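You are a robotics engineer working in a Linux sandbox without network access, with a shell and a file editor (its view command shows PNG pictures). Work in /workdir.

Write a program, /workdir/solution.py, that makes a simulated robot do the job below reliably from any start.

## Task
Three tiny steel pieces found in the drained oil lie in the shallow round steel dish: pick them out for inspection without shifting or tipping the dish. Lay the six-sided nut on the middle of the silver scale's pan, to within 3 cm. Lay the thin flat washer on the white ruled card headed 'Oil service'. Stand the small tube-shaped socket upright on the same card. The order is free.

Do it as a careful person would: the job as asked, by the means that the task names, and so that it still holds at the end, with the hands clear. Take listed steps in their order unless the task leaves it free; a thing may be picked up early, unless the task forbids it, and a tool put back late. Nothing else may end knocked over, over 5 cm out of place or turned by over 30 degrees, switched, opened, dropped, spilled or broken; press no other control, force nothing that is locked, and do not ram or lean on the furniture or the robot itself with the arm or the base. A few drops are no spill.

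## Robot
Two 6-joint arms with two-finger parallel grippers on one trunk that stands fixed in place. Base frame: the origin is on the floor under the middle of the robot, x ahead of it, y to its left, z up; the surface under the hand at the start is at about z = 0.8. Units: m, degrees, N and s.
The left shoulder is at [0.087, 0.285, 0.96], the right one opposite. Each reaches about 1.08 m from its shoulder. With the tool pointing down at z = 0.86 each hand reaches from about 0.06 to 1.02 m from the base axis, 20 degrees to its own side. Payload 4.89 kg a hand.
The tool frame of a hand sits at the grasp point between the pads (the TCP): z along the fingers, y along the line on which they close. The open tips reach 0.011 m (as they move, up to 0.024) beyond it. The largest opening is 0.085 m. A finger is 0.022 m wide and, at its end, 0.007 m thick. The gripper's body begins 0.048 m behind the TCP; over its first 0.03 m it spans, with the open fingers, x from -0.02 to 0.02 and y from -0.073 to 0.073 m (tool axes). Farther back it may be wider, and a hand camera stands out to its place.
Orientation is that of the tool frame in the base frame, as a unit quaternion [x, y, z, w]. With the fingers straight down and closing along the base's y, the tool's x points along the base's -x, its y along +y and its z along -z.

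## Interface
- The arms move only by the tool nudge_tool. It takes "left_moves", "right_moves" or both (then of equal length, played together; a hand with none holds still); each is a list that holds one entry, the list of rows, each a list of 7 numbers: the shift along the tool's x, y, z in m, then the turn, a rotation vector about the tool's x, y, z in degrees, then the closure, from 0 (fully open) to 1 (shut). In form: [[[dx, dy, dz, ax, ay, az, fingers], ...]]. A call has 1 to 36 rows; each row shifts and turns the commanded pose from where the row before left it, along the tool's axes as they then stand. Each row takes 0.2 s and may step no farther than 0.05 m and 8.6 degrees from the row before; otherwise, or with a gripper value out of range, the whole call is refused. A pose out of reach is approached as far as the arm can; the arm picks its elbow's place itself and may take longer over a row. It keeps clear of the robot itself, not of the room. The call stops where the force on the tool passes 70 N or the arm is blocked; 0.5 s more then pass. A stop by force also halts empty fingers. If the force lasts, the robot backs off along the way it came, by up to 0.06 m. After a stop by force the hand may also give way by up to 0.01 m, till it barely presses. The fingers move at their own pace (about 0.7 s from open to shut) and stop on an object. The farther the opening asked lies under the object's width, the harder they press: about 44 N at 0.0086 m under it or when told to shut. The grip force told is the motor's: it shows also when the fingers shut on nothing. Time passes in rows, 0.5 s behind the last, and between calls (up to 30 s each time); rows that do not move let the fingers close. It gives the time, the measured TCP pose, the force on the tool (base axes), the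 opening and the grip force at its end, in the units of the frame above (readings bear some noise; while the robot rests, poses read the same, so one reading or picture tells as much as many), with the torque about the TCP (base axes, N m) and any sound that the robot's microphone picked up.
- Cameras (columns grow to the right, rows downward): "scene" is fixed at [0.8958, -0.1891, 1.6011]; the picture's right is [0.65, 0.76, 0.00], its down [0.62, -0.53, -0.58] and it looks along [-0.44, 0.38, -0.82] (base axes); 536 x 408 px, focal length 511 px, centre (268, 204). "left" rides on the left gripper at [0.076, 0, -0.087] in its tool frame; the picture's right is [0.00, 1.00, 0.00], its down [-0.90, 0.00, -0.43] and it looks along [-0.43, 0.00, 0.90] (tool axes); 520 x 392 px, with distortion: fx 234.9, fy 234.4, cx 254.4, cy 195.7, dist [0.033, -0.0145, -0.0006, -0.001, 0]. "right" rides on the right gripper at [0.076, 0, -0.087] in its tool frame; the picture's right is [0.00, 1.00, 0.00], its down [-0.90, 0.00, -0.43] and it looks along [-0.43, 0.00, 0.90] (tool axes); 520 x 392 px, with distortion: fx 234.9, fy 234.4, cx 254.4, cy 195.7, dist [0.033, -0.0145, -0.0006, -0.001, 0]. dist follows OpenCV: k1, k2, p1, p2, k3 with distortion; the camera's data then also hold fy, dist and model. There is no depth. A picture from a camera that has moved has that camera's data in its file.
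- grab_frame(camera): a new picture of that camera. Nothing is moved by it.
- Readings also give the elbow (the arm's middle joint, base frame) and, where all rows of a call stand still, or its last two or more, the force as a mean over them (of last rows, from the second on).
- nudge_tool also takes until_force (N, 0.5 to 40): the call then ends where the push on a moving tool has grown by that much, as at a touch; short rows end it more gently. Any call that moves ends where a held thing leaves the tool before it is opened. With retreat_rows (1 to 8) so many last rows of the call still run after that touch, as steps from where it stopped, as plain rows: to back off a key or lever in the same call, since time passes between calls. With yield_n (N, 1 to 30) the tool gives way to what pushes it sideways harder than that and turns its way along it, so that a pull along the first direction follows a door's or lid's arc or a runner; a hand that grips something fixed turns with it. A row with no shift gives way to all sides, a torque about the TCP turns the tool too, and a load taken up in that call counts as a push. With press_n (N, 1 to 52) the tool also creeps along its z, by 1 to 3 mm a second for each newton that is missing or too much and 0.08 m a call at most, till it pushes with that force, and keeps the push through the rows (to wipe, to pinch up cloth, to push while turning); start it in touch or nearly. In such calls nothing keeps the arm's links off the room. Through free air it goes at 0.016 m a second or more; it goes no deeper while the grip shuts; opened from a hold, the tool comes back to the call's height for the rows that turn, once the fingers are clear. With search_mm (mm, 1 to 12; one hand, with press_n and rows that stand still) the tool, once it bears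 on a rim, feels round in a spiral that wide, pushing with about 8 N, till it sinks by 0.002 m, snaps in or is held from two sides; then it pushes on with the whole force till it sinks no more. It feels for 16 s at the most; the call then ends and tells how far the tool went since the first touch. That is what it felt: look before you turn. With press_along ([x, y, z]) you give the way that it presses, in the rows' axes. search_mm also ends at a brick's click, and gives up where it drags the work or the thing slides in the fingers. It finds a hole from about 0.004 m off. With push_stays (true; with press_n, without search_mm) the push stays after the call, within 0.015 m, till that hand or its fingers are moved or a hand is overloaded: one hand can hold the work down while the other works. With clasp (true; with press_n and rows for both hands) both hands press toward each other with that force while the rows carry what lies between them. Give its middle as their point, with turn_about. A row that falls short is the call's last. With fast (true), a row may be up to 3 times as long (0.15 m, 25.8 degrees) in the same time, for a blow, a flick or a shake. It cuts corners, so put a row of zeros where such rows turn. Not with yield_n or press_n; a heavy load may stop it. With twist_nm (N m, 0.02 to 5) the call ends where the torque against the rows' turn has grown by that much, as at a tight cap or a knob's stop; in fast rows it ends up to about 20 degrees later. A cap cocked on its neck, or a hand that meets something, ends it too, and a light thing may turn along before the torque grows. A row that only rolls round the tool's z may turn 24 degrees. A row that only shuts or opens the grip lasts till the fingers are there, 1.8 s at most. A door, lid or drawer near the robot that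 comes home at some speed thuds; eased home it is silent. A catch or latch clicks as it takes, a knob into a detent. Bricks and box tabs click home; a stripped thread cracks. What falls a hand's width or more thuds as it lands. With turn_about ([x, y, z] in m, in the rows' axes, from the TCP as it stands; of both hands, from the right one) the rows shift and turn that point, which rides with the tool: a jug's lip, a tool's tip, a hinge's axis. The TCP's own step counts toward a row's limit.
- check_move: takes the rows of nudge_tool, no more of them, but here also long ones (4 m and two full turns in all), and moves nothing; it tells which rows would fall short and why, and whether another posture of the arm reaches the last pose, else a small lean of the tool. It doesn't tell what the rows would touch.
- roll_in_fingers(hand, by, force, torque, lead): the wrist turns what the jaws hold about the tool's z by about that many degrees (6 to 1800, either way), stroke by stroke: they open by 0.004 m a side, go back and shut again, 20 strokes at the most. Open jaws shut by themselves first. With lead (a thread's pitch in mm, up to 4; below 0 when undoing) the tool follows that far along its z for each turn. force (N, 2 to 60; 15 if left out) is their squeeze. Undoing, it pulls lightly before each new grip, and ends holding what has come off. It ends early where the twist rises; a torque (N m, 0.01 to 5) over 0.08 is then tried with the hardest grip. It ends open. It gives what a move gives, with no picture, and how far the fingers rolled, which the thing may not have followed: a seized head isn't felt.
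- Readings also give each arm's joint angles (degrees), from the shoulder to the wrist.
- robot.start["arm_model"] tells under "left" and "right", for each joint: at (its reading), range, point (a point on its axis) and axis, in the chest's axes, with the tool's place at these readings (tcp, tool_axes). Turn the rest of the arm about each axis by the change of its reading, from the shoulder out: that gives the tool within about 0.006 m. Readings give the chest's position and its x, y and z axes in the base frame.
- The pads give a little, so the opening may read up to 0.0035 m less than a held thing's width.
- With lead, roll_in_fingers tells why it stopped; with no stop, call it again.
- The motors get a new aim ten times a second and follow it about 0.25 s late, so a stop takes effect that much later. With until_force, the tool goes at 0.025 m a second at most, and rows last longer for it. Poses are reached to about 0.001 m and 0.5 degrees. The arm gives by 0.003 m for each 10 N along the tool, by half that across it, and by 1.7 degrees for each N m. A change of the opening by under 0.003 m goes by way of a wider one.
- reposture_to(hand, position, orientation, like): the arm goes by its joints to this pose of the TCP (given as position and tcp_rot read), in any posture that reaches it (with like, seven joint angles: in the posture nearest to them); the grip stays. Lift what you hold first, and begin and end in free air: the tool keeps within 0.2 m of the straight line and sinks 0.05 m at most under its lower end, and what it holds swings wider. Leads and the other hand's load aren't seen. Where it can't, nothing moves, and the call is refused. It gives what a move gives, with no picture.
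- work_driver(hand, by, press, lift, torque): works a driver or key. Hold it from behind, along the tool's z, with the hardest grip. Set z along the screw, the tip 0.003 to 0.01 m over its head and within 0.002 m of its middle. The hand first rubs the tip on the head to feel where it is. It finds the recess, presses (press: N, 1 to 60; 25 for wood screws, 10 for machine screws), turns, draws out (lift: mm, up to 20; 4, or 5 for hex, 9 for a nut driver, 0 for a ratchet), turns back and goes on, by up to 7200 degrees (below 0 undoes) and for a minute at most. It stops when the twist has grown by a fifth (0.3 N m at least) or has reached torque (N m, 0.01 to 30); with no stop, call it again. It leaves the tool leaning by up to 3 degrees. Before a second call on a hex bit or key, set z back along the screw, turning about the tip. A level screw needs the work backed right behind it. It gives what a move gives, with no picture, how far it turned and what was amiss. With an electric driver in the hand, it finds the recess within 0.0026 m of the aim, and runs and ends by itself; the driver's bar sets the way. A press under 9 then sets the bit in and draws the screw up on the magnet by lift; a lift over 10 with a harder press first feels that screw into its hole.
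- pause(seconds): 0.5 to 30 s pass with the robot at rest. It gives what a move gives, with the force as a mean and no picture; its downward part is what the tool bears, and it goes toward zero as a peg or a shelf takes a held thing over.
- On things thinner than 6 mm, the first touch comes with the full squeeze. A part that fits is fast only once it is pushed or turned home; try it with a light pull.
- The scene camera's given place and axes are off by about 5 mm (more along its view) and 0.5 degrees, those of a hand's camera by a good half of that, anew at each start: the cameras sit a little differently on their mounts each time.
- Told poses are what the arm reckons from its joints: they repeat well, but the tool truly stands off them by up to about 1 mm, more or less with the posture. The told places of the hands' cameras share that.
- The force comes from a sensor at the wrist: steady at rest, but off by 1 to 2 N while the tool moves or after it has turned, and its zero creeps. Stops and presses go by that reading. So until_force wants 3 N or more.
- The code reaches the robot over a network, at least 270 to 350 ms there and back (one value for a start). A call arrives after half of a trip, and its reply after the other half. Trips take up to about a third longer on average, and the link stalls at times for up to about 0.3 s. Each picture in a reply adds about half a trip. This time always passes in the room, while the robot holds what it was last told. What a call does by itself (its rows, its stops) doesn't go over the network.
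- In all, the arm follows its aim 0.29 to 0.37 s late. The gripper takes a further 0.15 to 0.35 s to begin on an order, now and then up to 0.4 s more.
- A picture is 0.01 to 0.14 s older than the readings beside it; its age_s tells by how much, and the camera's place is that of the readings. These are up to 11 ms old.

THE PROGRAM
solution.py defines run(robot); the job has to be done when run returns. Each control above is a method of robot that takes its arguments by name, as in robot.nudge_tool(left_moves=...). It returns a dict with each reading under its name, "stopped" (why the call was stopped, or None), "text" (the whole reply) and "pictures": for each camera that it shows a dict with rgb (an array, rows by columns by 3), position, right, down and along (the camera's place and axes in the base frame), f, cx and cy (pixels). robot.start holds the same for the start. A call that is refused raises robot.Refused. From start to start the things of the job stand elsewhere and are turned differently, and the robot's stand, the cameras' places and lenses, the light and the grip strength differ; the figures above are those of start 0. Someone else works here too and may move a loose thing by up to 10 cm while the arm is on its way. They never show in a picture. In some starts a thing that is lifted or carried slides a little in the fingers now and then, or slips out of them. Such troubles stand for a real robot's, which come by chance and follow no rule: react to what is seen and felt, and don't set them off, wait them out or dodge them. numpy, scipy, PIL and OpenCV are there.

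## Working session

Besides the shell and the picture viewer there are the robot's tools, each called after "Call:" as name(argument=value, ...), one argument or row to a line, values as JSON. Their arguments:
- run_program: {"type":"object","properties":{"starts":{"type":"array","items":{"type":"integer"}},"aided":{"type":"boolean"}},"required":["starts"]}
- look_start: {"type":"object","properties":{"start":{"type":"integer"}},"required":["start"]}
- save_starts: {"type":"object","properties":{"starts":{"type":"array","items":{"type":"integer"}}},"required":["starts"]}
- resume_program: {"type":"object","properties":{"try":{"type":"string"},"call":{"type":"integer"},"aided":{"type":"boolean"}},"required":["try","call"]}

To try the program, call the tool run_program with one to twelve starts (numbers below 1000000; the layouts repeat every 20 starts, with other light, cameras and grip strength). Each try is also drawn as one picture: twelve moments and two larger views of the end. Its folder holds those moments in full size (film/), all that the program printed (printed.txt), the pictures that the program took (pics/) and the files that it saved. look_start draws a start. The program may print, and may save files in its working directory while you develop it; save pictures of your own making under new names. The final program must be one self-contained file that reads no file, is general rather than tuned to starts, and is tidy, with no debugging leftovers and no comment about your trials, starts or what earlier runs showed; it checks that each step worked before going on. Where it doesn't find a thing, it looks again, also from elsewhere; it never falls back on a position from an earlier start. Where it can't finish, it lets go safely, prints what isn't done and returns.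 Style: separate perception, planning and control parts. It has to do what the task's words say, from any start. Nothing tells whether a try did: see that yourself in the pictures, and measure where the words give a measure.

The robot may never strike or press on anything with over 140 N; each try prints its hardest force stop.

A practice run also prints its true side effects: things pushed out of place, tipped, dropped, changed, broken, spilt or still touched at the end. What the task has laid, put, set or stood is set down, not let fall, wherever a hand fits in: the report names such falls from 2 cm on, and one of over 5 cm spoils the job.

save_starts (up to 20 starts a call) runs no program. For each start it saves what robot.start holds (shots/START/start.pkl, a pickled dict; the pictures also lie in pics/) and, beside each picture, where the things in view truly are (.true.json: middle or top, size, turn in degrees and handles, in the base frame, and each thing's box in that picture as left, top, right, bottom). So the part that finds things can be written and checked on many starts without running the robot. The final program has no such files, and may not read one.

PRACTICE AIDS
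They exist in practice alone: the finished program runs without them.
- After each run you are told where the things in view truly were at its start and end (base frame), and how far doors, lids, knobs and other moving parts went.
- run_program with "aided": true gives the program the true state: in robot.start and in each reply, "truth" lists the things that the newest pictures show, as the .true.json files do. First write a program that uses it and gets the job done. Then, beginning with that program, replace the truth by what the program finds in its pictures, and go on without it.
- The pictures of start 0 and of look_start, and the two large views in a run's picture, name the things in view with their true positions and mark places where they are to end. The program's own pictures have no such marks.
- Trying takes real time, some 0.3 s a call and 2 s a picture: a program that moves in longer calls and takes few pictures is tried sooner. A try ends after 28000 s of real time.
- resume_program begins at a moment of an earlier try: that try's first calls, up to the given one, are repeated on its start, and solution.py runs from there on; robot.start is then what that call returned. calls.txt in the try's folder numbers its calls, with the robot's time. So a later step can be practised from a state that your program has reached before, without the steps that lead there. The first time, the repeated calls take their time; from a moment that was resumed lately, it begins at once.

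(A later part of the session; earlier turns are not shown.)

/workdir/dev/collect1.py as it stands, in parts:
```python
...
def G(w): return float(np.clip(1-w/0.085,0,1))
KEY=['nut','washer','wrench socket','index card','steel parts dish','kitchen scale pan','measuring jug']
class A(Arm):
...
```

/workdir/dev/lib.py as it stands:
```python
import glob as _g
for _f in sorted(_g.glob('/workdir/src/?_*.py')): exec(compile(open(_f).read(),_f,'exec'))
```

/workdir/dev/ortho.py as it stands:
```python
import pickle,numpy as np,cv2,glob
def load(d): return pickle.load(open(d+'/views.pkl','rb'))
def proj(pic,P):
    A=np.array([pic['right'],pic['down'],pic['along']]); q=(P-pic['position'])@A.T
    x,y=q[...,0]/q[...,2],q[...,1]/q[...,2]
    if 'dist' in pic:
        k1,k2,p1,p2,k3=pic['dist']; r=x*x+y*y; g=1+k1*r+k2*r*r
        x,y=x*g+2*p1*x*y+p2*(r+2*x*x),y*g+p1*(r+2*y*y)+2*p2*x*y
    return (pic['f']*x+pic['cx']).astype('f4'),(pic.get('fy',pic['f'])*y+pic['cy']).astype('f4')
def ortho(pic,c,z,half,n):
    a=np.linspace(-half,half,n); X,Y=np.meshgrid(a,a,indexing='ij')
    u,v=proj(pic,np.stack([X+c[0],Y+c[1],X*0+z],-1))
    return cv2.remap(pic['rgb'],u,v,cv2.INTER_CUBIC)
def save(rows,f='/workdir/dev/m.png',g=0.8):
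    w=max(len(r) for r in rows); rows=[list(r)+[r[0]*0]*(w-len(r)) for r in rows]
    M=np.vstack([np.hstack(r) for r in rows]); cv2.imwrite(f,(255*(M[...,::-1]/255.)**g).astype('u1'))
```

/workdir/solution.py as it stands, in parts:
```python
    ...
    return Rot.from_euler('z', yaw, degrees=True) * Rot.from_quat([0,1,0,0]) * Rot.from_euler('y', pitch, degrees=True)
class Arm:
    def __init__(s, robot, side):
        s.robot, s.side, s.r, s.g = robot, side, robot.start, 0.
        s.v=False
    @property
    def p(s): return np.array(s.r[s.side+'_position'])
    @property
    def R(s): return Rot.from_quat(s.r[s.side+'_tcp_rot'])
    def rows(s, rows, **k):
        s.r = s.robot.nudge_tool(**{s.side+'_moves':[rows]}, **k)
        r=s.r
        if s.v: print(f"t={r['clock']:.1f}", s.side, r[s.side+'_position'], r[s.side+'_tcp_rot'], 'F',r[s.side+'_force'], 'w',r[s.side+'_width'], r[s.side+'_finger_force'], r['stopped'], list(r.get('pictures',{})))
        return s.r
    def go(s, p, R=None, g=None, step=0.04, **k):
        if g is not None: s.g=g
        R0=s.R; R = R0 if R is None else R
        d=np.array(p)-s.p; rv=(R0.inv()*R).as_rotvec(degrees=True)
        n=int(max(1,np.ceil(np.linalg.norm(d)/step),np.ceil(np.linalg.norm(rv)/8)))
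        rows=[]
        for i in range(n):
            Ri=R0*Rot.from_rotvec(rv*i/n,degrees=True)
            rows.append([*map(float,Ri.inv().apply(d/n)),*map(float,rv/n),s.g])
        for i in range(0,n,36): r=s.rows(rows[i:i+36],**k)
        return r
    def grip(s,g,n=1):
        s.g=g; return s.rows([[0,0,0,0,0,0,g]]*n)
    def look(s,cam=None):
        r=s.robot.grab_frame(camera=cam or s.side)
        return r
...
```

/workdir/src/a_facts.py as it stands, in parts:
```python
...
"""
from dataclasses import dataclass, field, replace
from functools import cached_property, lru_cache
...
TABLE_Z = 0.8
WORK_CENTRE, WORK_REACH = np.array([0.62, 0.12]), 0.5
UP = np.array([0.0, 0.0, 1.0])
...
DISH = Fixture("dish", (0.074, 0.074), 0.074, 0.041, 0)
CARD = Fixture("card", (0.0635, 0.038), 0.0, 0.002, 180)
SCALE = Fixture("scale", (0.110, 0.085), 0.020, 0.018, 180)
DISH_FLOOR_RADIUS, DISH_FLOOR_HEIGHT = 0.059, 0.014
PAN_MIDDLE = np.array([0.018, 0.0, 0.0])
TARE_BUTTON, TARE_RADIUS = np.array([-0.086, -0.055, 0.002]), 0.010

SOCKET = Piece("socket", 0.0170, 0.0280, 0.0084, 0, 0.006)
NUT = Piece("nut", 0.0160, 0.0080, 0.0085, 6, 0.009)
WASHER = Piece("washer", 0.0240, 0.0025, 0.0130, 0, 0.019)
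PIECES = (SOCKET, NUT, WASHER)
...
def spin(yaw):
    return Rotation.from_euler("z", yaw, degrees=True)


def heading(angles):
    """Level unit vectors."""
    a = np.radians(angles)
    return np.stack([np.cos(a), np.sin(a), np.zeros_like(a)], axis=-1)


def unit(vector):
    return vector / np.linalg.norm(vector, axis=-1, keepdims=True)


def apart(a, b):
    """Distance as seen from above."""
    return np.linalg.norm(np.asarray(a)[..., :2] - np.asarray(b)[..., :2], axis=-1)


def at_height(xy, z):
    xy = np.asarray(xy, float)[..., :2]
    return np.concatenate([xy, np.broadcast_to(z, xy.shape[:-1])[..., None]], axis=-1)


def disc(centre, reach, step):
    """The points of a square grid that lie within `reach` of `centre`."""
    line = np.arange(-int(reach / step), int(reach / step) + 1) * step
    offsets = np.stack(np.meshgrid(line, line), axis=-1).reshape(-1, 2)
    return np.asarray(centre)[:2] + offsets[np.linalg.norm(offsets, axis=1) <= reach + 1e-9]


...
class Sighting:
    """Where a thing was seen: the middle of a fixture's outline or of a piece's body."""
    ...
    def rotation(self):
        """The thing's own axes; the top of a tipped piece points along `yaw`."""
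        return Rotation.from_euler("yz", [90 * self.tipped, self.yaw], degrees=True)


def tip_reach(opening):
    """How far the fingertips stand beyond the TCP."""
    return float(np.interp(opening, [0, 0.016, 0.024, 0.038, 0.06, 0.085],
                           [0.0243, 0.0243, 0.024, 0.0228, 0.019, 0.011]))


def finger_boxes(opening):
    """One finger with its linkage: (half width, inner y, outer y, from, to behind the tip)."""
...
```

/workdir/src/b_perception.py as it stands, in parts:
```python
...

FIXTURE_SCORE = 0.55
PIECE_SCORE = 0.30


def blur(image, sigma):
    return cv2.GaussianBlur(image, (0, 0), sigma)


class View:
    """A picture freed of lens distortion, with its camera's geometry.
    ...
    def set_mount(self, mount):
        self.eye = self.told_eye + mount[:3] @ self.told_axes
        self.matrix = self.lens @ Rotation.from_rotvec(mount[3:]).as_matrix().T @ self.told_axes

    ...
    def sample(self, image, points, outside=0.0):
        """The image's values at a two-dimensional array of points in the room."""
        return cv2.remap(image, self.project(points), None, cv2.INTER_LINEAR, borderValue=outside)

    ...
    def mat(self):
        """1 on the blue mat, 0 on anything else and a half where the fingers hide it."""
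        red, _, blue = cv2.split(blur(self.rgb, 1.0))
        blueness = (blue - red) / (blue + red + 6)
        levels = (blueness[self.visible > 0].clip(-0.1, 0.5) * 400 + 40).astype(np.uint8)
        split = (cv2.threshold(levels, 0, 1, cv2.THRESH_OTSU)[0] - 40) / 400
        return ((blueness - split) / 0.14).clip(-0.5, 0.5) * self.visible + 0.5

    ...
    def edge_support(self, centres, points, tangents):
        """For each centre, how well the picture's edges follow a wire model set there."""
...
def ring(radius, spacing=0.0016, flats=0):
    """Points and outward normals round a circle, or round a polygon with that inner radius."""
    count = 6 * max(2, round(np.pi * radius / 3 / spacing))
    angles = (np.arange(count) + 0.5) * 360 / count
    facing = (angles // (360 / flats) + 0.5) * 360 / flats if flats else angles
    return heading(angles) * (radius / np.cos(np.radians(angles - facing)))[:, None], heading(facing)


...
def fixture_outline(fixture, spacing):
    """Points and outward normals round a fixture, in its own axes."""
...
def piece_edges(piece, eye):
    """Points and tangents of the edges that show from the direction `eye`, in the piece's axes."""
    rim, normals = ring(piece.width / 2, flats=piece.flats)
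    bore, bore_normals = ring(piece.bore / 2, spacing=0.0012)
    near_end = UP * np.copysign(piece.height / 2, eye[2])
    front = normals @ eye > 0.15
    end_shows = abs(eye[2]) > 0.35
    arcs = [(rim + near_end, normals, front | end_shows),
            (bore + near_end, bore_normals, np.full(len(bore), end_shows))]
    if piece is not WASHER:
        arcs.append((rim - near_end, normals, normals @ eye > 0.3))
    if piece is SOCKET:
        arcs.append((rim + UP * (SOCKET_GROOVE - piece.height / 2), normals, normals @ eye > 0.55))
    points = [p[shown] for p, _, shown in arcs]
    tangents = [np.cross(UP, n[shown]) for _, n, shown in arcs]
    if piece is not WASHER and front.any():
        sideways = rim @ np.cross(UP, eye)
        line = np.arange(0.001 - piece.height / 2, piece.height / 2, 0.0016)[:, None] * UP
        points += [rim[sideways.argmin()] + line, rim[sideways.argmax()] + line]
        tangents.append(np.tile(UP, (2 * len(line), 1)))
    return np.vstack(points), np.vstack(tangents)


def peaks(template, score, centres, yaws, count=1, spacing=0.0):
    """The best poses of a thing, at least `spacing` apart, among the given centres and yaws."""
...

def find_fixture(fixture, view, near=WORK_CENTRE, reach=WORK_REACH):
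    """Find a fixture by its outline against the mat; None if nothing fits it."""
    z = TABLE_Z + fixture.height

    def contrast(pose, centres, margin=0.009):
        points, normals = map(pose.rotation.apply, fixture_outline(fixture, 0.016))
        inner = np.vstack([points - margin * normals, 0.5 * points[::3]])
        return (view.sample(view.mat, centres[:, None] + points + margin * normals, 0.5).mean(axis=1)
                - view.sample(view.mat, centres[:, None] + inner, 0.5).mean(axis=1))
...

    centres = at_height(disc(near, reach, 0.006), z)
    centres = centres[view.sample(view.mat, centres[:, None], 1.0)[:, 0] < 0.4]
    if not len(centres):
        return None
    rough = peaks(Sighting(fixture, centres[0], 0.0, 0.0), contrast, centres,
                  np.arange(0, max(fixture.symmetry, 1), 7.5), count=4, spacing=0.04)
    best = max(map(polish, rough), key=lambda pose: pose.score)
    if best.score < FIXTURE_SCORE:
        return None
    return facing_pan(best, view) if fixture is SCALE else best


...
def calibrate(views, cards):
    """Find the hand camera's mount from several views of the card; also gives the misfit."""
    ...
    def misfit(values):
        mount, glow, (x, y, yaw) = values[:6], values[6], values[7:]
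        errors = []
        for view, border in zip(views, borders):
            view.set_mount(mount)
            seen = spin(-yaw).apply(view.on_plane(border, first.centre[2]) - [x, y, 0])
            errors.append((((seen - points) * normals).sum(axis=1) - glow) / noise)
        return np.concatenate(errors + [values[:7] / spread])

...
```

```bash
cd /workdir/dev; cat > t2.py <<'E'
import lib,time,sys
from lib import *
from ortho import load,glob
lib.FIXTURE_SCORE=-1
def fingers(v):
    R=Rotation.from_quat(v['q']); w=v['w']
    return [v['p']+R.apply([(sx*hw,side*y,tip_reach(w)-s) for hw,y0,y1,s0,s1 in [b] for sx in(-1,1) for y in (y0,y1) for s in (s0,s1)]) for b in finger_boxes(w) for side in (-1,1)]
def mk(v,m=np.zeros(6)): return View(v['pic'],m,fingers(v))
def tc(v,k): t=v['T'][k]; return np.array(t.get('centre',t.get('top')))
def calib(V):
    vs=[v for v in V if v['tag']=='card']; views=[mk(v) for v in vs]
    cards=[find_fixture(CARD,w,tc(v,'index card'),0.03) for v,w in zip(vs,views)]
    return calibrate(views,cards),cards
if __name__=='__main__':
  np.set_printoptions(precision=1,suppress=True)
  for d in sorted(glob.glob('../runs/004*')):
    V=load(d); (m,e),cards=calib(V)
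    o=[]
    for tag,f,k in (('scale',SCALE,'kitchen scale pan'),('dishhi',DISH,'steel parts dish'),('dish',DISH,'steel parts dish')):
        v=[v for v in V if v['tag']==tag][0]; s=find_fixture(f,mk(v,m),tc(v,k),0.12)
        c=s.centre+(s.rotation.apply(PAN_MIDDLE) if f is SCALE else 0)
        o.append(f"{tag} {s.score:.2f} {(c-tc(v,k))[:2]*1e3}")
    print(d[-2:],m[:3]*1e3,np.degrees(m[3:]),round(e*1e3,2),[round(c.score,2) for c in cards],*o)
E
time python t2.py
```

```text
21 [ 2.3 -1.   1. ] [-0.  -0.   0.2] 0.12 [1.09, 1.09, 1.09] scale 0.85 [0.  2.9] dishhi 0.94 [ 0.3 -0.3] dish 0.81 [1.3 0.7]
22 [-2.1  0.1 -4.9] [-0.1 -0.   0.1] 0.08 [1.01, 1.01, 1.01] scale 0.86 [0.7 0.8] dishhi 0.88 [-0.3 -0.7] dish 0.73 [-0.7  0. ]
23 [ 2.7 -1.9 -1.8] [0.3 0.1 0. ] 0.09 [0.99, 1.02, 1.0] scale 0.83 [1.7 0.7] dishhi 0.89 [ 0.9 -0.3] dish 0.79 [ 0.  -0.6]
24 [ 0.4 -6.6  5.7] [-0.4 -0.1  0.2] 0.1 [0.95, 0.95, 0.95] scale 0.87 [ 2.  -0.5] dishhi 0.89 [-0.3 -2. ] dish 0.76 [-0.7 -0.7]
25 [14.9  1.   2.7] [-0.  -6.7 13.3] 0.09 [0.96, 0.97, 0.96] scale 0.81 [-1.6 -3.4] dishhi 0.75 [0.7 0.7] dish 0.57 [ 5.  -0.3]
26 [-0.5  3.4 -0.4] [ 0.4  0.1 -0.2] 0.09 [1.09, 1.09, 1.09] scale 0.84 [-0.4  0.6] dishhi 0.92 [ 0.7 -0.3] dish 0.73 [-0.3 -0.3]
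27 [ 3.2 -1.1  0.9] [-0.1 -0.1  0. ] 0.09 [1.05, 1.06, 1.06] scale 0.83 [1.3 2.3] dishhi 0.84 [0.3 0. ] dish 0.79 [0.3 0.3]
28 [-1.1  1.2  0.1] [-0.1 -0.   0. ] 0.09 [1.03, 1.04, 1.05] scale 0.77 [1.  1.1] dishhi 0.88 [0.3 0.4] dish 0.72 [-0.3  0.3]
29 [-1.2 -0.1  2.2] [-0.2  0.  -1. ] 0.12 [1.04, 1.07, 1.05] scale 0.84 [-2.6  1.6] dishhi 0.94 [ 0.  -0.7] dish 0.76 [0.  0.3]
30 [-3.3 -0.7 -1.6] [ 0.2 -0.1 -0. ] 0.1 [1.09, 1.1, 1.1] scale 0.94 [ 1.  -0.1] dishhi 0.91 [-0.3 -1.3] dish 0.78 [-0.7 -0.4]
real	0m4.003s
user	0m3.918s
sys	0m0.390s
```

```bash
cd /workdir/src; python - <<'E'
s=open('b_perception.py').read()
a=s.index("        return np.concatenate(errors + [values[:7] / spread])")
s=s[:a]+'''        return np.concatenate([np.arcsinh(errors).ravel(), values[:7] / spread])

    start = np.concatenate([np.zeros(7), first.centre[:2], [first.yaw]])
    result = least_squares(misfit, start, x_scale="jac")
    by_view = np.abs(np.sinh(result.fun[:-7])).reshape(len(views), -1)
    return result.x[:6], noise * np.median(by_view, axis=1).max()


def resting_height(piece, tipped):
    return (piece.width if tipped else piece.height) / 2


def piece_support(views, pose, centres, from_above=False):
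    """For each view and centre, how well the picture shows the piece there."""
    rotation, scores = pose.rotation.as_matrix(), []
    for view in views:
        eye = UP if from_above else unit(view.eye - pose.centre)
        points, tangents = piece_edges(pose.thing, eye @ rotation)
        scores.append(view.edge_support(centres, points @ rotation.T, tangents @ rotation.T))
    return np.array(scores)


def refine_piece(views, pose, reach=0.002):
    """The best pose within `reach` of the given one."""
    def score(trial, centres):
        return piece_support(views, trial, centres).mean(axis=0)

    turns = pose.tipped or pose.thing.flats
    for span, step, turn in ((reach, 0.0005, 6.0), (0.0006, 0.0002, 1.5)):
        yaws = pose.yaw + turn * np.arange(-3, 4) if turns else [0.0]
        if pose.tipped and pose.thing is SOCKET:
            yaws = np.concatenate([yaws, yaws + 180])
        pose, = peaks(pose, score, at_height(disc(pose.centre, span, step), pose.centre[2]), yaws)
    return pose


def piece_candidates(views, piece, near, reach, ground):
    """Likely poses of a piece, upright or tipped, on the surface given by `ground(xy)`."""
    def score(trial, centres):
        return piece_support(views, trial, centres, from_above=True).mean(axis=0)

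    spots, found = disc(near, reach, 0.001), []
    for tipped in (False,) if piece is WASHER else (False, True):
        centres = at_height(spots, ground(spots) + resting_height(piece, tipped))
        yaws = np.arange(0, 180 if tipped else 60 if piece.flats else 1, 15.0)
        rough = peaks(Sighting(piece, centres[0], 0.0, 0.0, tipped), score, centres, yaws,
                      count=5, spacing=0.005)
        found += [refine_piece(views, pose) for pose in rough]
    return found
'''
open('b_perception.py','w').write(s)
E
cd ../dev; cat > t3.py <<'E'
from t2 import *
NM={SOCKET:'wrench socket',NUT:'nut',WASHER:'washer'}
if __name__=='__main__':
  np.set_printoptions(precision=2,suppress=True)
  for d in sorted(glob.glob('../runs/004*')):
    V=load(d); (m,e),cards=calib(V)
    vs=[v for v in V if v['tag']=='dish']; views=[mk(v,m) for v in vs]; v=vs[-1]; t=time.time(); o=[]
    for p in PIECES:
        C=piece_candidates(views,p,tc(v,'steel parts dish'),0.055,lambda xy:0.814)
        c=tc(v,NM[p]); good=[s for s in C if apart(s.centre,c)<0.004 and not s.tipped]; bad=max([s for s in C if s not in good],key=lambda s:s.score)
        g=max(good,key=lambda s:s.score)
        zs=np.arange(-4,4.1,1)*1e-3; zb=zs[np.argmax([refine_piece(views,replace(g,centre=g.centre+z*UP)).score for z in zs])]
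        o.append(f"{p.name} {g.score:.2f}/{bad.score:.2f}{'t' if bad.tipped else ' '} {np.round((g.centre-c)[:2]*1e3,1)} z{zb*1e3:.0f}"+(f" y{g.yaw%60:.0f}" if p.flats else ''))
    print(d[-2:],*o,sep=' | ')
E
time python t3.py
```

```text
21 | socket 0.36/0.23t [1.2 1.2] z-3 | nut 0.37/0.38  [0.5 1.2] z-3 y3 | washer 0.56/0.24  [0. 1.] z-2
22 | socket 0.41/0.20t [-0.5 -0.2] z-1 | nut 0.40/0.41  [-1.2  0.2] z-1 y34 | washer 0.53/0.27  [-0.5 -0.7] z-2
23 | socket 0.38/0.21t [ 0.7 -0.5] z1 | nut 0.40/0.39  [ 0.5 -0.5] z2 y0 | washer 0.61/0.33  [ 0.2 -0.8] z0
24 | socket 0.41/0.22t [-1. -1.] z-2 | nut 0.37/0.34  [-1.  -1.2] z-2 y32 | washer 0.55/0.34  [-0.8 -1. ] z-2
25 | socket 0.41/0.23t [ 0.1 -0.5] z-1 | nut 0.44/0.37  [ 0.3 -0.7] z0 y2 | washer 0.54/0.27  [ 0. -1.] z0
26 | socket 0.44/0.21t [ 0.7 -0.3] z0 | nut 0.43/0.41  [ 0.5 -0.3] z2 y2 | washer 0.60/0.26  [ 0.  -0.7] z-1
27 | socket 0.43/0.23t [0.2 0.3] z-1 | nut 0.43/0.40  [-0.3  0.5] z0 y3 | washer 0.54/0.25  [-0.5  0.5] z0
28 | socket 0.40/0.20t [-0.2  0.3] z0 | nut 0.42/0.37  [-0.5  0.5] z0 y0 | washer 0.53/0.25  [-0.7  0. ] z-2
29 | socket 0.42/0.23t [-0.7 -0.5] z-2 | nut 0.40/0.40  [-0.5  0. ] z-2 y3 | washer 0.55/0.27  [-1.   0.3] z-2
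30 | socket 0.48/0.22t [-0.4 -0.7] z-1 | nut 0.42/0.39  [-0.7 -0.7] z0 y4 | washer 0.56/0.24  [-0.5 -0.7] z-1
real	0m20.957s
user	0m20.954s
sys	0m1.864s
```

```bash
cd /workdir/dev; cat > t4.py <<'E'
from t3 import *
np.set_printoptions(precision=2,suppress=True,linewidth=200)
acc={p:[] for p in PIECES}; ims={p:[] for p in PIECES}; eds={p:[] for p in PIECES}; hexs=[]
rs=np.arange(3,13.1,0.5)*1e-3; zs=np.array([-3,-1.5,0,1.5])*1e-3
for d in sorted(glob.glob('../runs/004*')):
    V=load(d); (m,e),cards=calib(V)
    vs=[v for v in V if v['tag']=='dish']; views=[mk(v,m) for v in vs]; v=vs[-1]
    for p in PIECES:
        c=tc(v,NM[p]); g=refine_piece(views,Sighting(p,at_height(c,0.813+p.height/2),0,0))
        acc[p].append([[np.mean([w.edge_support((g.centre+UP*(p.height/2+z))[None],ring(r)[0],np.cross(UP,ring(r)[1])) for w in views]) for r in rs] for z in zs])
        a=np.linspace(-.015,.015,300); P=np.stack([*np.meshgrid(a,a,indexing='ij'),np.zeros((300,300))],-1)+g.centre+UP*p.height/2
        ims[p].append([w.sample(w.rgb,P) for w in views]); eds[p].append([np.linalg.norm(w.sample(w.edges,P),axis=-1) for w in views])
        if p is NUT:
            C=piece_candidates(views,p,tc(v,'steel parts dish'),0.055,lambda xy:0.814); b=max([s for s in C if apart(s.centre,c)>0.004],key=lambda s:s.score); print([round(apart(b.centre,tc(v,NM[q]))*1e3) for q in PIECES],end=' ')
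print(); print(rs*1e3)
for p in PIECES: print(p.name); print(np.round(np.mean(acc[p],0)*100).astype(int))
from ortho import save
save([list(np.mean(ims[p],0))+[np.dstack([np.mean(eds[p],(0,1))*300]*3).clip(0,255)] for p in PIECES],g=1)
E
python t4.py
```

```text
[48, 52, 3] [46, 31, 5] [48, 51, 4] [46, 50, 5] [48, 51, 4] [48, 51, 4] [47, 51, 4] [47, 52, 4] [46, 51, 5] [46, 50, 5] 
[ 3.   3.5  4.   4.5  5.   5.5  6.   6.5  7.   7.5  8.   8.5  9.   9.5 10.  10.5 11.  11.5 12.  12.5 13. ]
socket
[[20 25 32 34 32 28 27 29 36 42 42 40 37 29 20 13  9  6  5  4  4]
 [20 29 37 37 32 27 25 26 35 43 44 42 36 26 18 12  8  6  4  4  4]
 [20 32 40 39 31 25 22 25 34 43 46 43 34 24 16 11  7  5  4  4  4]
 [22 33 40 37 30 24 22 26 35 42 44 40 31 22 15 10  7  6  5  5  5]]
nut
[[38 44 45 40 30 20 14 11 11 16 23 28 31 32 34 33 29 25 20 15 11]
 [36 48 54 50 36 21 10  4  5 12 22 31 35 36 35 32 27 22 17 14 10]
 [34 49 58 55 39 21  7 -1  0  9 22 34 39 38 34 29 24 19 15 12  9]
 [34 47 54 51 38 22  8 -2 -1  8 23 36 40 37 32 26 21 17 14 11  9]]
washer
[[21 27 32 36 40 43 47 49 50 48 46 43 41 40 40 42 45 47 48 46 42]
 [25 29 31 34 40 48 54 54 49 45 43 41 39 36 34 37 43 50 54 52 44]
 [25 28 30 33 40 51 57 55 48 42 40 37 33 31 31 35 44 53 57 53 44]
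 [22 25 29 33 41 50 54 52 47 41 37 32 27 27 31 37 45 53 54 50 42]]
```

View /workdir/dev/m.png

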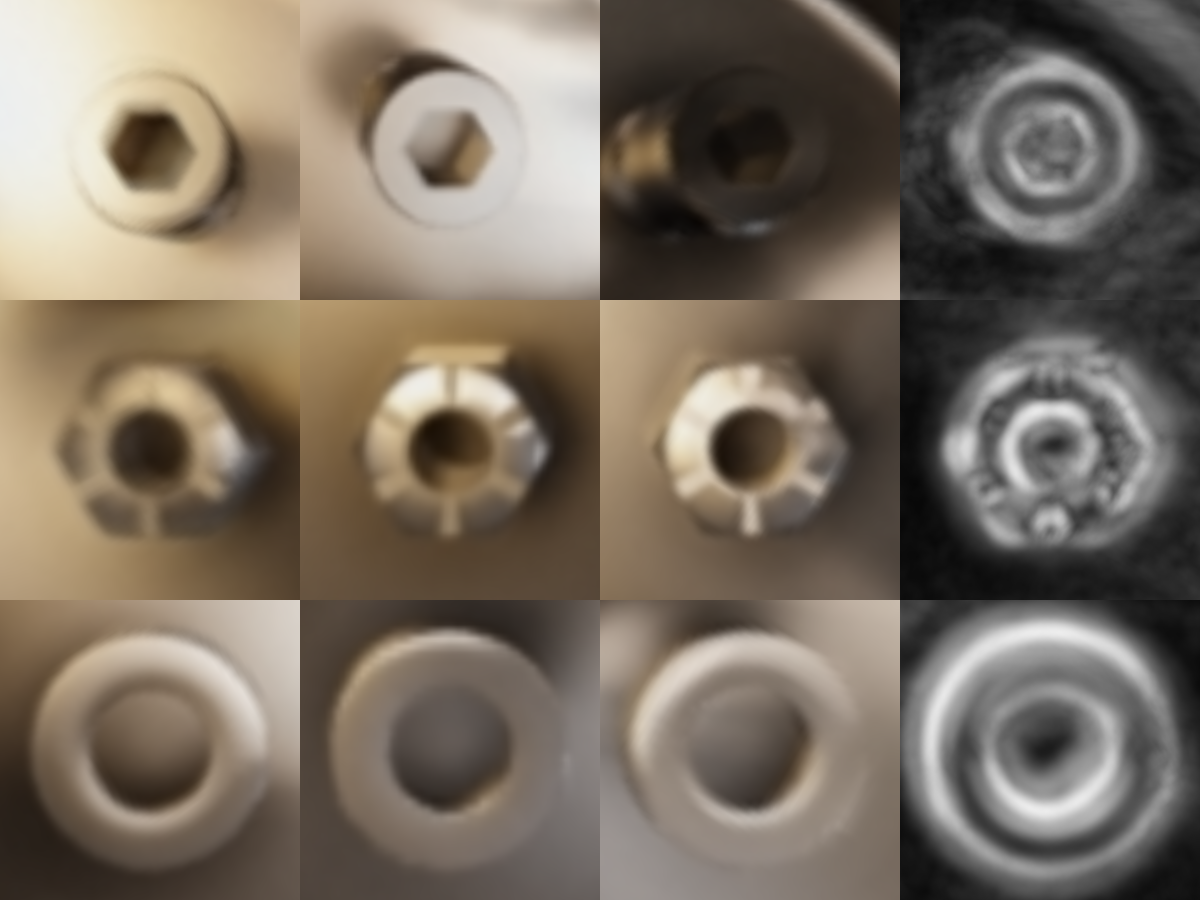

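```bash
cd /workdir/src; python - <<'E'
s=open('b_perception.py').read()
s=s.replace('''    if piece is not WASHER and front.any():''','''    if piece is NUT and end_shows:
        slots = heading(np.repeat(np.arange(30, 360, 60), 3))
        points.append(near_end + slots * np.tile([0.0056, 0.0065, 0.0074], 6)[:, None])
        tangents.append(slots)
    if piece is not WASHER and front.any():''')
s=s.replace("yaws = pose.yaw + turn * np.arange(-3, 4) if turns else [0.0]","yaws = pose.yaw + turn * np.arange(-3, 4) if turns else [0.0]").replace("((reach, 0.0005, 6.0), (0.0006, 0.0002, 1.5))","((reach, 0.0005, 8.5), (0.0006, 0.0002, 1.5))")
open('b_perception.py','w').write(s)
s=open('a_facts.py').read()
s=s.replace('"socket", 0.0170, 0.0280, 0.0084','"socket", 0.0166, 0.0280, 0.0084').replace('"nut", 0.0160, 0.0080, 0.0085','"nut", 0.0166, 0.0080, 0.0083').replace('0.0025, 0.0130','0.0025, 0.0125')
open('a_facts.py','w').write(s)
E
cd ../dev; cat > t5.py <<'E'
from t3 import *
import sys
from multiprocessing import Pool
def mkedges(rgb,vis,s1,s2,st,k,sn,med,sur,ss):
    grey=np.sqrt(rgb.mean(axis=2)+12)*22
    detail=blur(grey,s1)-(blur(grey,s2) if s2 else 0)
    gx,gy=(cv2.Scharr(detail,cv2.CV_32F,*o)/32 for o in((1,0),(0,1)))
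    en=blur(gx*gx+gy*gy,st); fl=k*blur(en,sn)+med*float(np.median(en))+0.1
    E=blur(np.dstack([gx*gx-gy*gy,2*gx*gy]),st)*(vis/(en+fl))[...,None]
    return E-sur*blur(E,ss)
data=[]
for d in sorted(glob.glob('../runs/004*')):
    V=load(d); (m,e),cards=calib(V)
    vs=[v for v in V if v['tag']=='dish']; data.append(([mk(v,m) for v in vs],vs[-1]))
def ev(par):
    R={p:[] for p in PIECES}; ye=[]
    for views,v in data:
        for w in views: w.edges=mkedges(w.rgb,w.visible,*par)
        for p in PIECES:
            C=piece_candidates(views,p,tc(v,'steel parts dish'),0.052,lambda xy:0.8135)
            c=tc(v,NM[p]); good=[s for s in C if apart(s.centre,c)<0.003 and not s.tipped]
            g=max(good,key=lambda s:s.score) if good else None
            oth=[tc(v,NM[q]) for q in PIECES]
            R[p].append((g.score if g else 0,max(s.score for s in C if s not in good),max([0]+[s.score for s in C if apart(oth,s.centre).min()>0.014])))
            if p is NUT and g: ye.append(abs(g.yaw%60-30))
    return str(par)+' '+' | '.join(f"{np.min(r,0)[0]:.2f} {np.mean(r,0)[0]:.2f} x{np.max(r,0)[1]:.2f} bg{np.max(r,0)[2]:.2f}" for r in R.values())+f' yaw {max(ye):.0f}'
P=[(0.7,2.5,0.7,0.5,3,2,0,3),(0.7,2.5,0.7,0.5,3,2,1,3),(0.5,2.5,0.5,1.5,2,2,0.7,3),(0.6,0,0.5,1.5,2,2,1,2.5),(0.6,4,0.5,3,2,2,1,3),(0.6,1.5,0.6,1.5,2.5,3,0.7,3)]
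with Pool(2) as pool:
    for r in pool.imap(ev,P): print(r)
E
time OMP_NUM_THREADS=1 python t5.py
```

```text
(0.7, 2.5, 0.7, 0.5, 3, 2, 0, 3) 0.39 0.43 x0.23 bg0.19 | 0.34 0.36 x0.24 bg0.14 | 0.54 0.57 x0.39 bg0.00 yaw 6
(0.7, 2.5, 0.7, 0.5, 3, 2, 1, 3) 0.14 0.16 x0.10 bg0.06 | 0.22 0.25 x0.12 bg0.09 | 0.19 0.22 x0.09 bg0.05 yaw 6
(0.5, 2.5, 0.5, 1.5, 2, 2, 0.7, 3) 0.15 0.17 x0.09 bg0.07 | 0.18 0.21 x0.10 bg0.07 | 0.21 0.25 x0.09 bg0.05 yaw 7
(0.6, 0, 0.5, 1.5, 2, 2, 1, 2.5) 0.11 0.13 x0.06 bg0.05 | 0.15 0.18 x0.09 bg0.06 | 0.18 0.20 x0.08 bg0.04 yaw 6
(0.6, 4, 0.5, 3, 2, 2, 1, 3) 0.07 0.09 x0.05 bg0.04 | 0.11 0.13 x0.06 bg0.05 | 0.12 0.15 x0.05 bg0.03 yaw 7
(0.6, 1.5, 0.6, 1.5, 2.5, 3, 0.7, 3) 0.15 0.17 x0.08 bg0.07 | 0.18 0.20 x0.10 bg0.07 | 0.21 0.24 x0.09 bg0.00 yaw 6
real	0m56.774s
user	1m37.119s
sys	0m13.575s
```

```bash
cd /workdir; python - <<'E'
import re,glob
for f in sorted(glob.glob('runs/004*/log.txt')):
    o={}
    for l in open(f):
        m=re.search(r'\] (0\.\d+) ([\d.]+) .*?(nut|washer|wrench socket) \(array\(\[(.*?)\]\), (\d+)\)',l)
        if m and float(m[2])>8:
            v=[float(x) for x in m[4].split(',')]; o.setdefault(m[3],[]).append((round(-v[2]*1e3),int(m[5])))
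    print(f[14:16],{k:(min(a for a,b in v),max(a for a,b in v),max(b for a,b in v)) for k,v in o.items()})
E
cd src; python - <<'E'
s=open('b_perception.py').read()
s=s.replace('''FIXTURE_SCORE = 0.55
PIECE_SCORE = 0.30
''','''HINT_SCORE, FIXTURE_SCORE = 0.50, 0.66
PIECE_SCORE, GLANCE_SCORE = 0.24, 0.17
''')
s=s.replace('''def find_fixture(fixture, view, near=WORK_CENTRE, reach=WORK_REACH):''','''def find_fixture(fixture, view, near=WORK_CENTRE, reach=WORK_REACH, least=FIXTURE_SCORE):''')
s=s.replace('''    if best.score < FIXTURE_SCORE:
        return None
''','''    outline = best.centre + best.rotation.apply(fixture_outline(fixture, 0.005)[0])
    if best.score < least * max(view.sample(view.visible, outline[None]).mean(), 0.5):
        return None
''')
s+='''

def find_pieces(views, pieces, near, reach, ground):
    """Those of the pieces that the views show; of two at one place, the better fit counts."""
    candidates = [pose for piece in pieces
                  for pose in piece_candidates(views, piece, near, reach, ground)]
    found = {}
    for pose in sorted(candidates, key=lambda pose: -pose.score):
        taken = any(apart(pose.centre, other.centre) < 0.35 * (pose.thing.width + piece.width)
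                    for piece, other in found.items())
        if pose.score >= PIECE_SCORE and pose.thing not in found and not taken:
            found[pose.thing] = pose
    return found


def specks(view, covered):
    """Places where something small lies on the mat, outside of what `covered(xy)` marks."""
    line = np.arange(-WORK_REACH, WORK_REACH, 0.002)
    cells = WORK_CENTRE + np.stack(np.meshgrid(line, line), axis=-1)
    other = (view.sample(view.mat, at_height(cells, TABLE_Z + 0.004), 1.0) < 0.45) & ~covered(cells)
    other = cv2.morphologyEx(other.astype(np.uint8), cv2.MORPH_CLOSE, np.ones((2, 2), np.uint8))
    strength = blur(other.astype(np.float32), 3.5) - 1.5 * blur(other.astype(np.float32), 10.0)
    tops = (strength == cv2.dilate(strength, np.ones((25, 25), np.uint8))) & (strength > 0.2)
    return list(cells[tops][np.argsort(-strength[tops])])
'''
open('b_perception.py','w').write(s)
E
cat > c_planning.py <<'E'


# ======================================================================================
# Planning
# ======================================================================================

ARM_BASE = np.array([0.06, 0.42])
CAMERA_OFFSET = np.array([0.076, 0.0, -0.087])
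YAW_RANGE = (-150.0, 120.0)
TALL_Z = TABLE_Z + 0.17
CELL = 0.005
AMPLE_GAP, LEAST_GAP = 0.007, -0.002


@dataclass(frozen=True, eq=False)
class Pose:
    """A pose of the hand; a positive pitch leans the wrist toward `yaw`, away from the camera."""
    position: np.ndarray
    yaw: float = 0.0
    pitch: float = 0.0

    @property
    def rotation(self):
        return Rotation.from_euler("yz", [180 + self.pitch, self.yaw], degrees=True)

    def raised(self, by):
        return replace(self, position=self.position + by * UP)

    def tip_depth(self, opening):
        """How far the fingertips' lowest corner lies under the TCP."""
        lean = np.radians(abs(self.pitch))
        return tip_reach(opening) * np.cos(lean) + 0.011 * np.sin(lean)


@dataclass(frozen=True, eq=False)
class Contact:
    """A pose at which the hand, or what it holds, meets the surface."""
    pose: Pose
    opening: float
    penalty: float = 0.0


class Bench:
    """What is known of the table: the fixtures, the loose pieces and where the mat is bare."""

    def __init__(self):
        self.fixtures, self.pieces = {}, {}
        line = np.arange(-0.7, 0.7, CELL)
        self.cells = WORK_CENTRE + np.stack(np.meshgrid(line, line, indexing="ij"), axis=-1)
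        self.bare = np.zeros(self.cells.shape[:2], bool)
        self.table = np.ones(self.bare.shape, np.uint8)
        self.tall_distance = np.zeros(self.bare.shape)

    def beyond(self, fixture, xy):
        """How far points lie outside a fixture's outline; below zero within it."""
        seen = self.fixtures.get(fixture)
        if seen is None:
            return np.full(np.shape(xy)[:-1], np.inf)
        own = (np.asarray(xy)[..., :2] - seen.centre[:2]) @ spin(seen.yaw).as_matrix()[:2, :2]
        over = np.abs(own) - fixture.half_size + fixture.corner
        return np.linalg.norm(over.clip(0), axis=-1) + over.max(axis=-1).clip(None, 0) - fixture.corner

    def covered(self, xy, margin=0.004):
        return np.min([self.beyond(fixture, xy) for fixture in (DISH, CARD, SCALE)], axis=0) < margin

    def ground(self, xy):
        """The height of the surface that a piece would rest on."""
        return TABLE_Z + np.select(
            [self.beyond(DISH, xy) < DISH_FLOOR_RADIUS - DISH.corner,
             self.beyond(SCALE, xy) < 0, self.beyond(CARD, xy) < 0],
            [DISH_FLOOR_HEIGHT, SCALE.height, CARD.height])

    def add_overview(self, view):
        """Note where the mat is bare; any other large patch of the table counts as a tall thing."""
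        self.bare |= view.sample(view.mat, at_height(self.cells, TABLE_Z)) > 0.9
        low = (self.bare | self.covered(self.cells, 0.015)).astype(np.uint8)
        low = cv2.morphologyEx(low, cv2.MORPH_OPEN, np.ones((3, 3), np.uint8))
        low = cv2.morphologyEx(low, cv2.MORPH_CLOSE, np.ones((9, 9), np.uint8))
        outlines = cv2.findContours(low, cv2.RETR_EXTERNAL, cv2.CHAIN_APPROX_SIMPLE)[0]
        if outlines:
            hull = cv2.convexHull(max(outlines, key=cv2.contourArea))
            self.table = cv2.fillConvexPoly(np.zeros_like(low), hull, 1)
            tall = cv2.morphologyEx(self.table & (1 - low), cv2.MORPH_OPEN, np.ones((7, 7), np.uint8))
            self.tall_distance = CELL * cv2.distanceTransform(1 - tall, cv2.DIST_L2, 5)

    def lookup(self, grid, points):
        index = np.rint((points[..., :2] - self.cells[0, 0]) / CELL).astype(int)
        index = index.clip(0, len(grid) - 1)
        return grid[index[..., 0], index[..., 1]]

    def skyline(self, xy, radius):
        """The height that the fingertips must pass over to clear all within `radius`."""
        tops = [np.where(self.lookup(self.tall_distance, xy) < radius + 0.05, TALL_Z, TABLE_Z + 0.01)]
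        tops += [np.where(self.beyond(fixture, xy) < radius, TABLE_Z + fixture.height + 0.002, 0)
                 for fixture in self.fixtures]
        tops += [np.where(apart(xy, seen.centre) < radius + 0.017, seen.centre[2] + 0.015, 0)
                 for seen in self.pieces.values()]
        return np.max(tops, axis=0)

    def gap(self, points, floor, ignored):
        """The least distance from the points to what rises above `floor`, but for one piece."""
        dish = self.fixtures[DISH]
        section = np.column_stack([apart(points, dish.centre), points[:, 2]])
        foot = np.array([DISH_FLOOR_RADIUS + 0.002, TABLE_Z + DISH_FLOOR_HEIGHT])
        wall = np.array([DISH.corner - 0.001, dish.centre[2]]) - foot
        share = ((section - foot) @ wall / (wall @ wall)).clip(-0.5, 1)
        gaps = [np.linalg.norm(section - foot - share[:, None] * wall, axis=1) - 0.003]
        scale = self.fixtures.get(SCALE)
        if scale is not None:
            beside = self.beyond(SCALE, points)
            if floor > scale.centre[2] - 0.002:
                beside = apart(points, scale.centre + scale.rotation.apply(TARE_BUTTON)) - TARE_RADIUS
            gaps.append(np.maximum(beside, points[:, 2] - scale.centre[2] - 0.004))
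        for piece, seen in self.pieces.items():
            if piece is not ignored:
                own = seen.rotation.inv().apply(points - seen.centre)
                gap = np.maximum(np.hypot(own[:, 0], own[:, 1]) - piece.width / 2 - 0.001,
                                 np.abs(own[:, 2]) - piece.height / 2)
                gaps.append(gap.clip(0) if piece is WASHER else gap)
        return float(np.min(gaps))

    def pan_middle(self):
        scale = self.fixtures[SCALE]
        return scale.centre + scale.rotation.apply(PAN_MIDDLE)

    def in_place(self, piece):
        seen = self.pieces.get(piece)
        if seen is None or seen.tipped or destination(piece) not in self.fixtures:
            return False
        if piece is NUT:
            return apart(seen.centre, self.pan_middle()) < 0.018
        return self.beyond(CARD, seen.centre) < -piece.width / 2 - 0.002


def destination(piece):
    return SCALE if piece is NUT else CARD


def box_points(low, high, spacing):
    lines = [np.linspace(a, b, 2 + int(abs(b - a) / spacing)) for a, b in zip(low, high)]
    return np.array(list(product(*lines)))


@lru_cache(maxsize=None)
def hand_points(opening):
    """Points of the fingers, and of the hand's body with its camera, in the tool's axes."""
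    tip = tip_reach(opening)
    finger = np.vstack([box_points((-half, inner, tip - near), (half, outer, tip - far),
                                   0.004 + near / 4)
                        for half, inner, outer, near, far in finger_boxes(opening)])
    body = [ring(0.045, 0.02)[0] - back * UP for back in np.arange(0.075, 0.2, 0.02)]
    camera = box_points((0.05, -0.026, -0.12), (0.105, 0.026, -0.072), 0.015)
    return np.vstack([finger, finger * [1, -1, 1]]), np.vstack(body + [camera])


def wrist_points(pose):
    """Points on the undersides of the arm's three wrist joints."""
    tool = pose.rotation.apply(UP)
    last = pose.position - 0.242 * tool
    reach = last[:2] - ARM_BASE
    bearing = np.arctan2(reach[1], reach[0]) + np.arcsin(min(0.134 / np.linalg.norm(reach), 1))
    leftward = heading(np.degrees(bearing) + 90)
    middle = last - 0.1 * unit(np.cross(tool, leftward))
    underside = ring(0.06, 0.03)[0] - 0.06 * UP
    return np.vstack([joint + underside for joint in (last, middle, middle + 0.127 * leftward)])


def merit(bench, contact, piece, floor):
    """How good a contact is, chiefly by the room round the hand; -inf if there is none."""
    pose = contact.pose
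    fingers, body = (pose.position + pose.rotation.apply(p) for p in hand_points(contact.opening))
    wrist = wrist_points(pose)
    points = np.vstack([fingers, body, wrist])
    gap = min(bench.gap(points, floor, piece), body[:, 2].min() - floor - 0.005,
              wrist[:, 2].min() - TABLE_Z - 0.06)
    if gap < LEAST_GAP or apart(wrist, ARM_BASE).min() < 0.1:
        return -np.inf
    near_tall = (points[:, 2] < TALL_Z) & (bench.lookup(bench.tall_distance, points) < 0.02)
    off_table = 1 - bench.lookup(bench.table, wrist).mean() if pose.pitch else 0.0
    return (min(gap, AMPLE_GAP) - contact.penalty - 0.01 * off_table
            - 0.02 * near_tall.any() - 0.1 * near_tall.mean())


def best_contact(bench, contacts, piece, floor):
    merits = [merit(bench, contact, piece, floor) for contact in contacts]
    return contacts[int(np.argmax(merits))] if max(merits, default=-np.inf) > -np.inf else None


def usable_yaws(yaws):
    yaws = (np.asarray(yaws, float) + 180) % 360 - 180
    return yaws[(yaws >= YAW_RANGE[0]) & (yaws <= YAW_RANGE[1])]


def grasp_attitudes(seen):
    """(yaw, pitch, penalty) for the hand; it leans toward the top of a tipped piece to right it."""
    if seen.tipped:
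        tops = [seen.yaw] if seen.thing is SOCKET else [seen.yaw, seen.yaw + 180]
        return [(yaw, pitch, 0.0) for top, pitch in product(tops, (-40, -32, 50, 58))
                for yaw in usable_yaws([top + 180 * (pitch < 0)])]
    yaws = seen.yaw + np.arange(0, 360, 60) if seen.thing.flats else np.arange(0, 360, 10)
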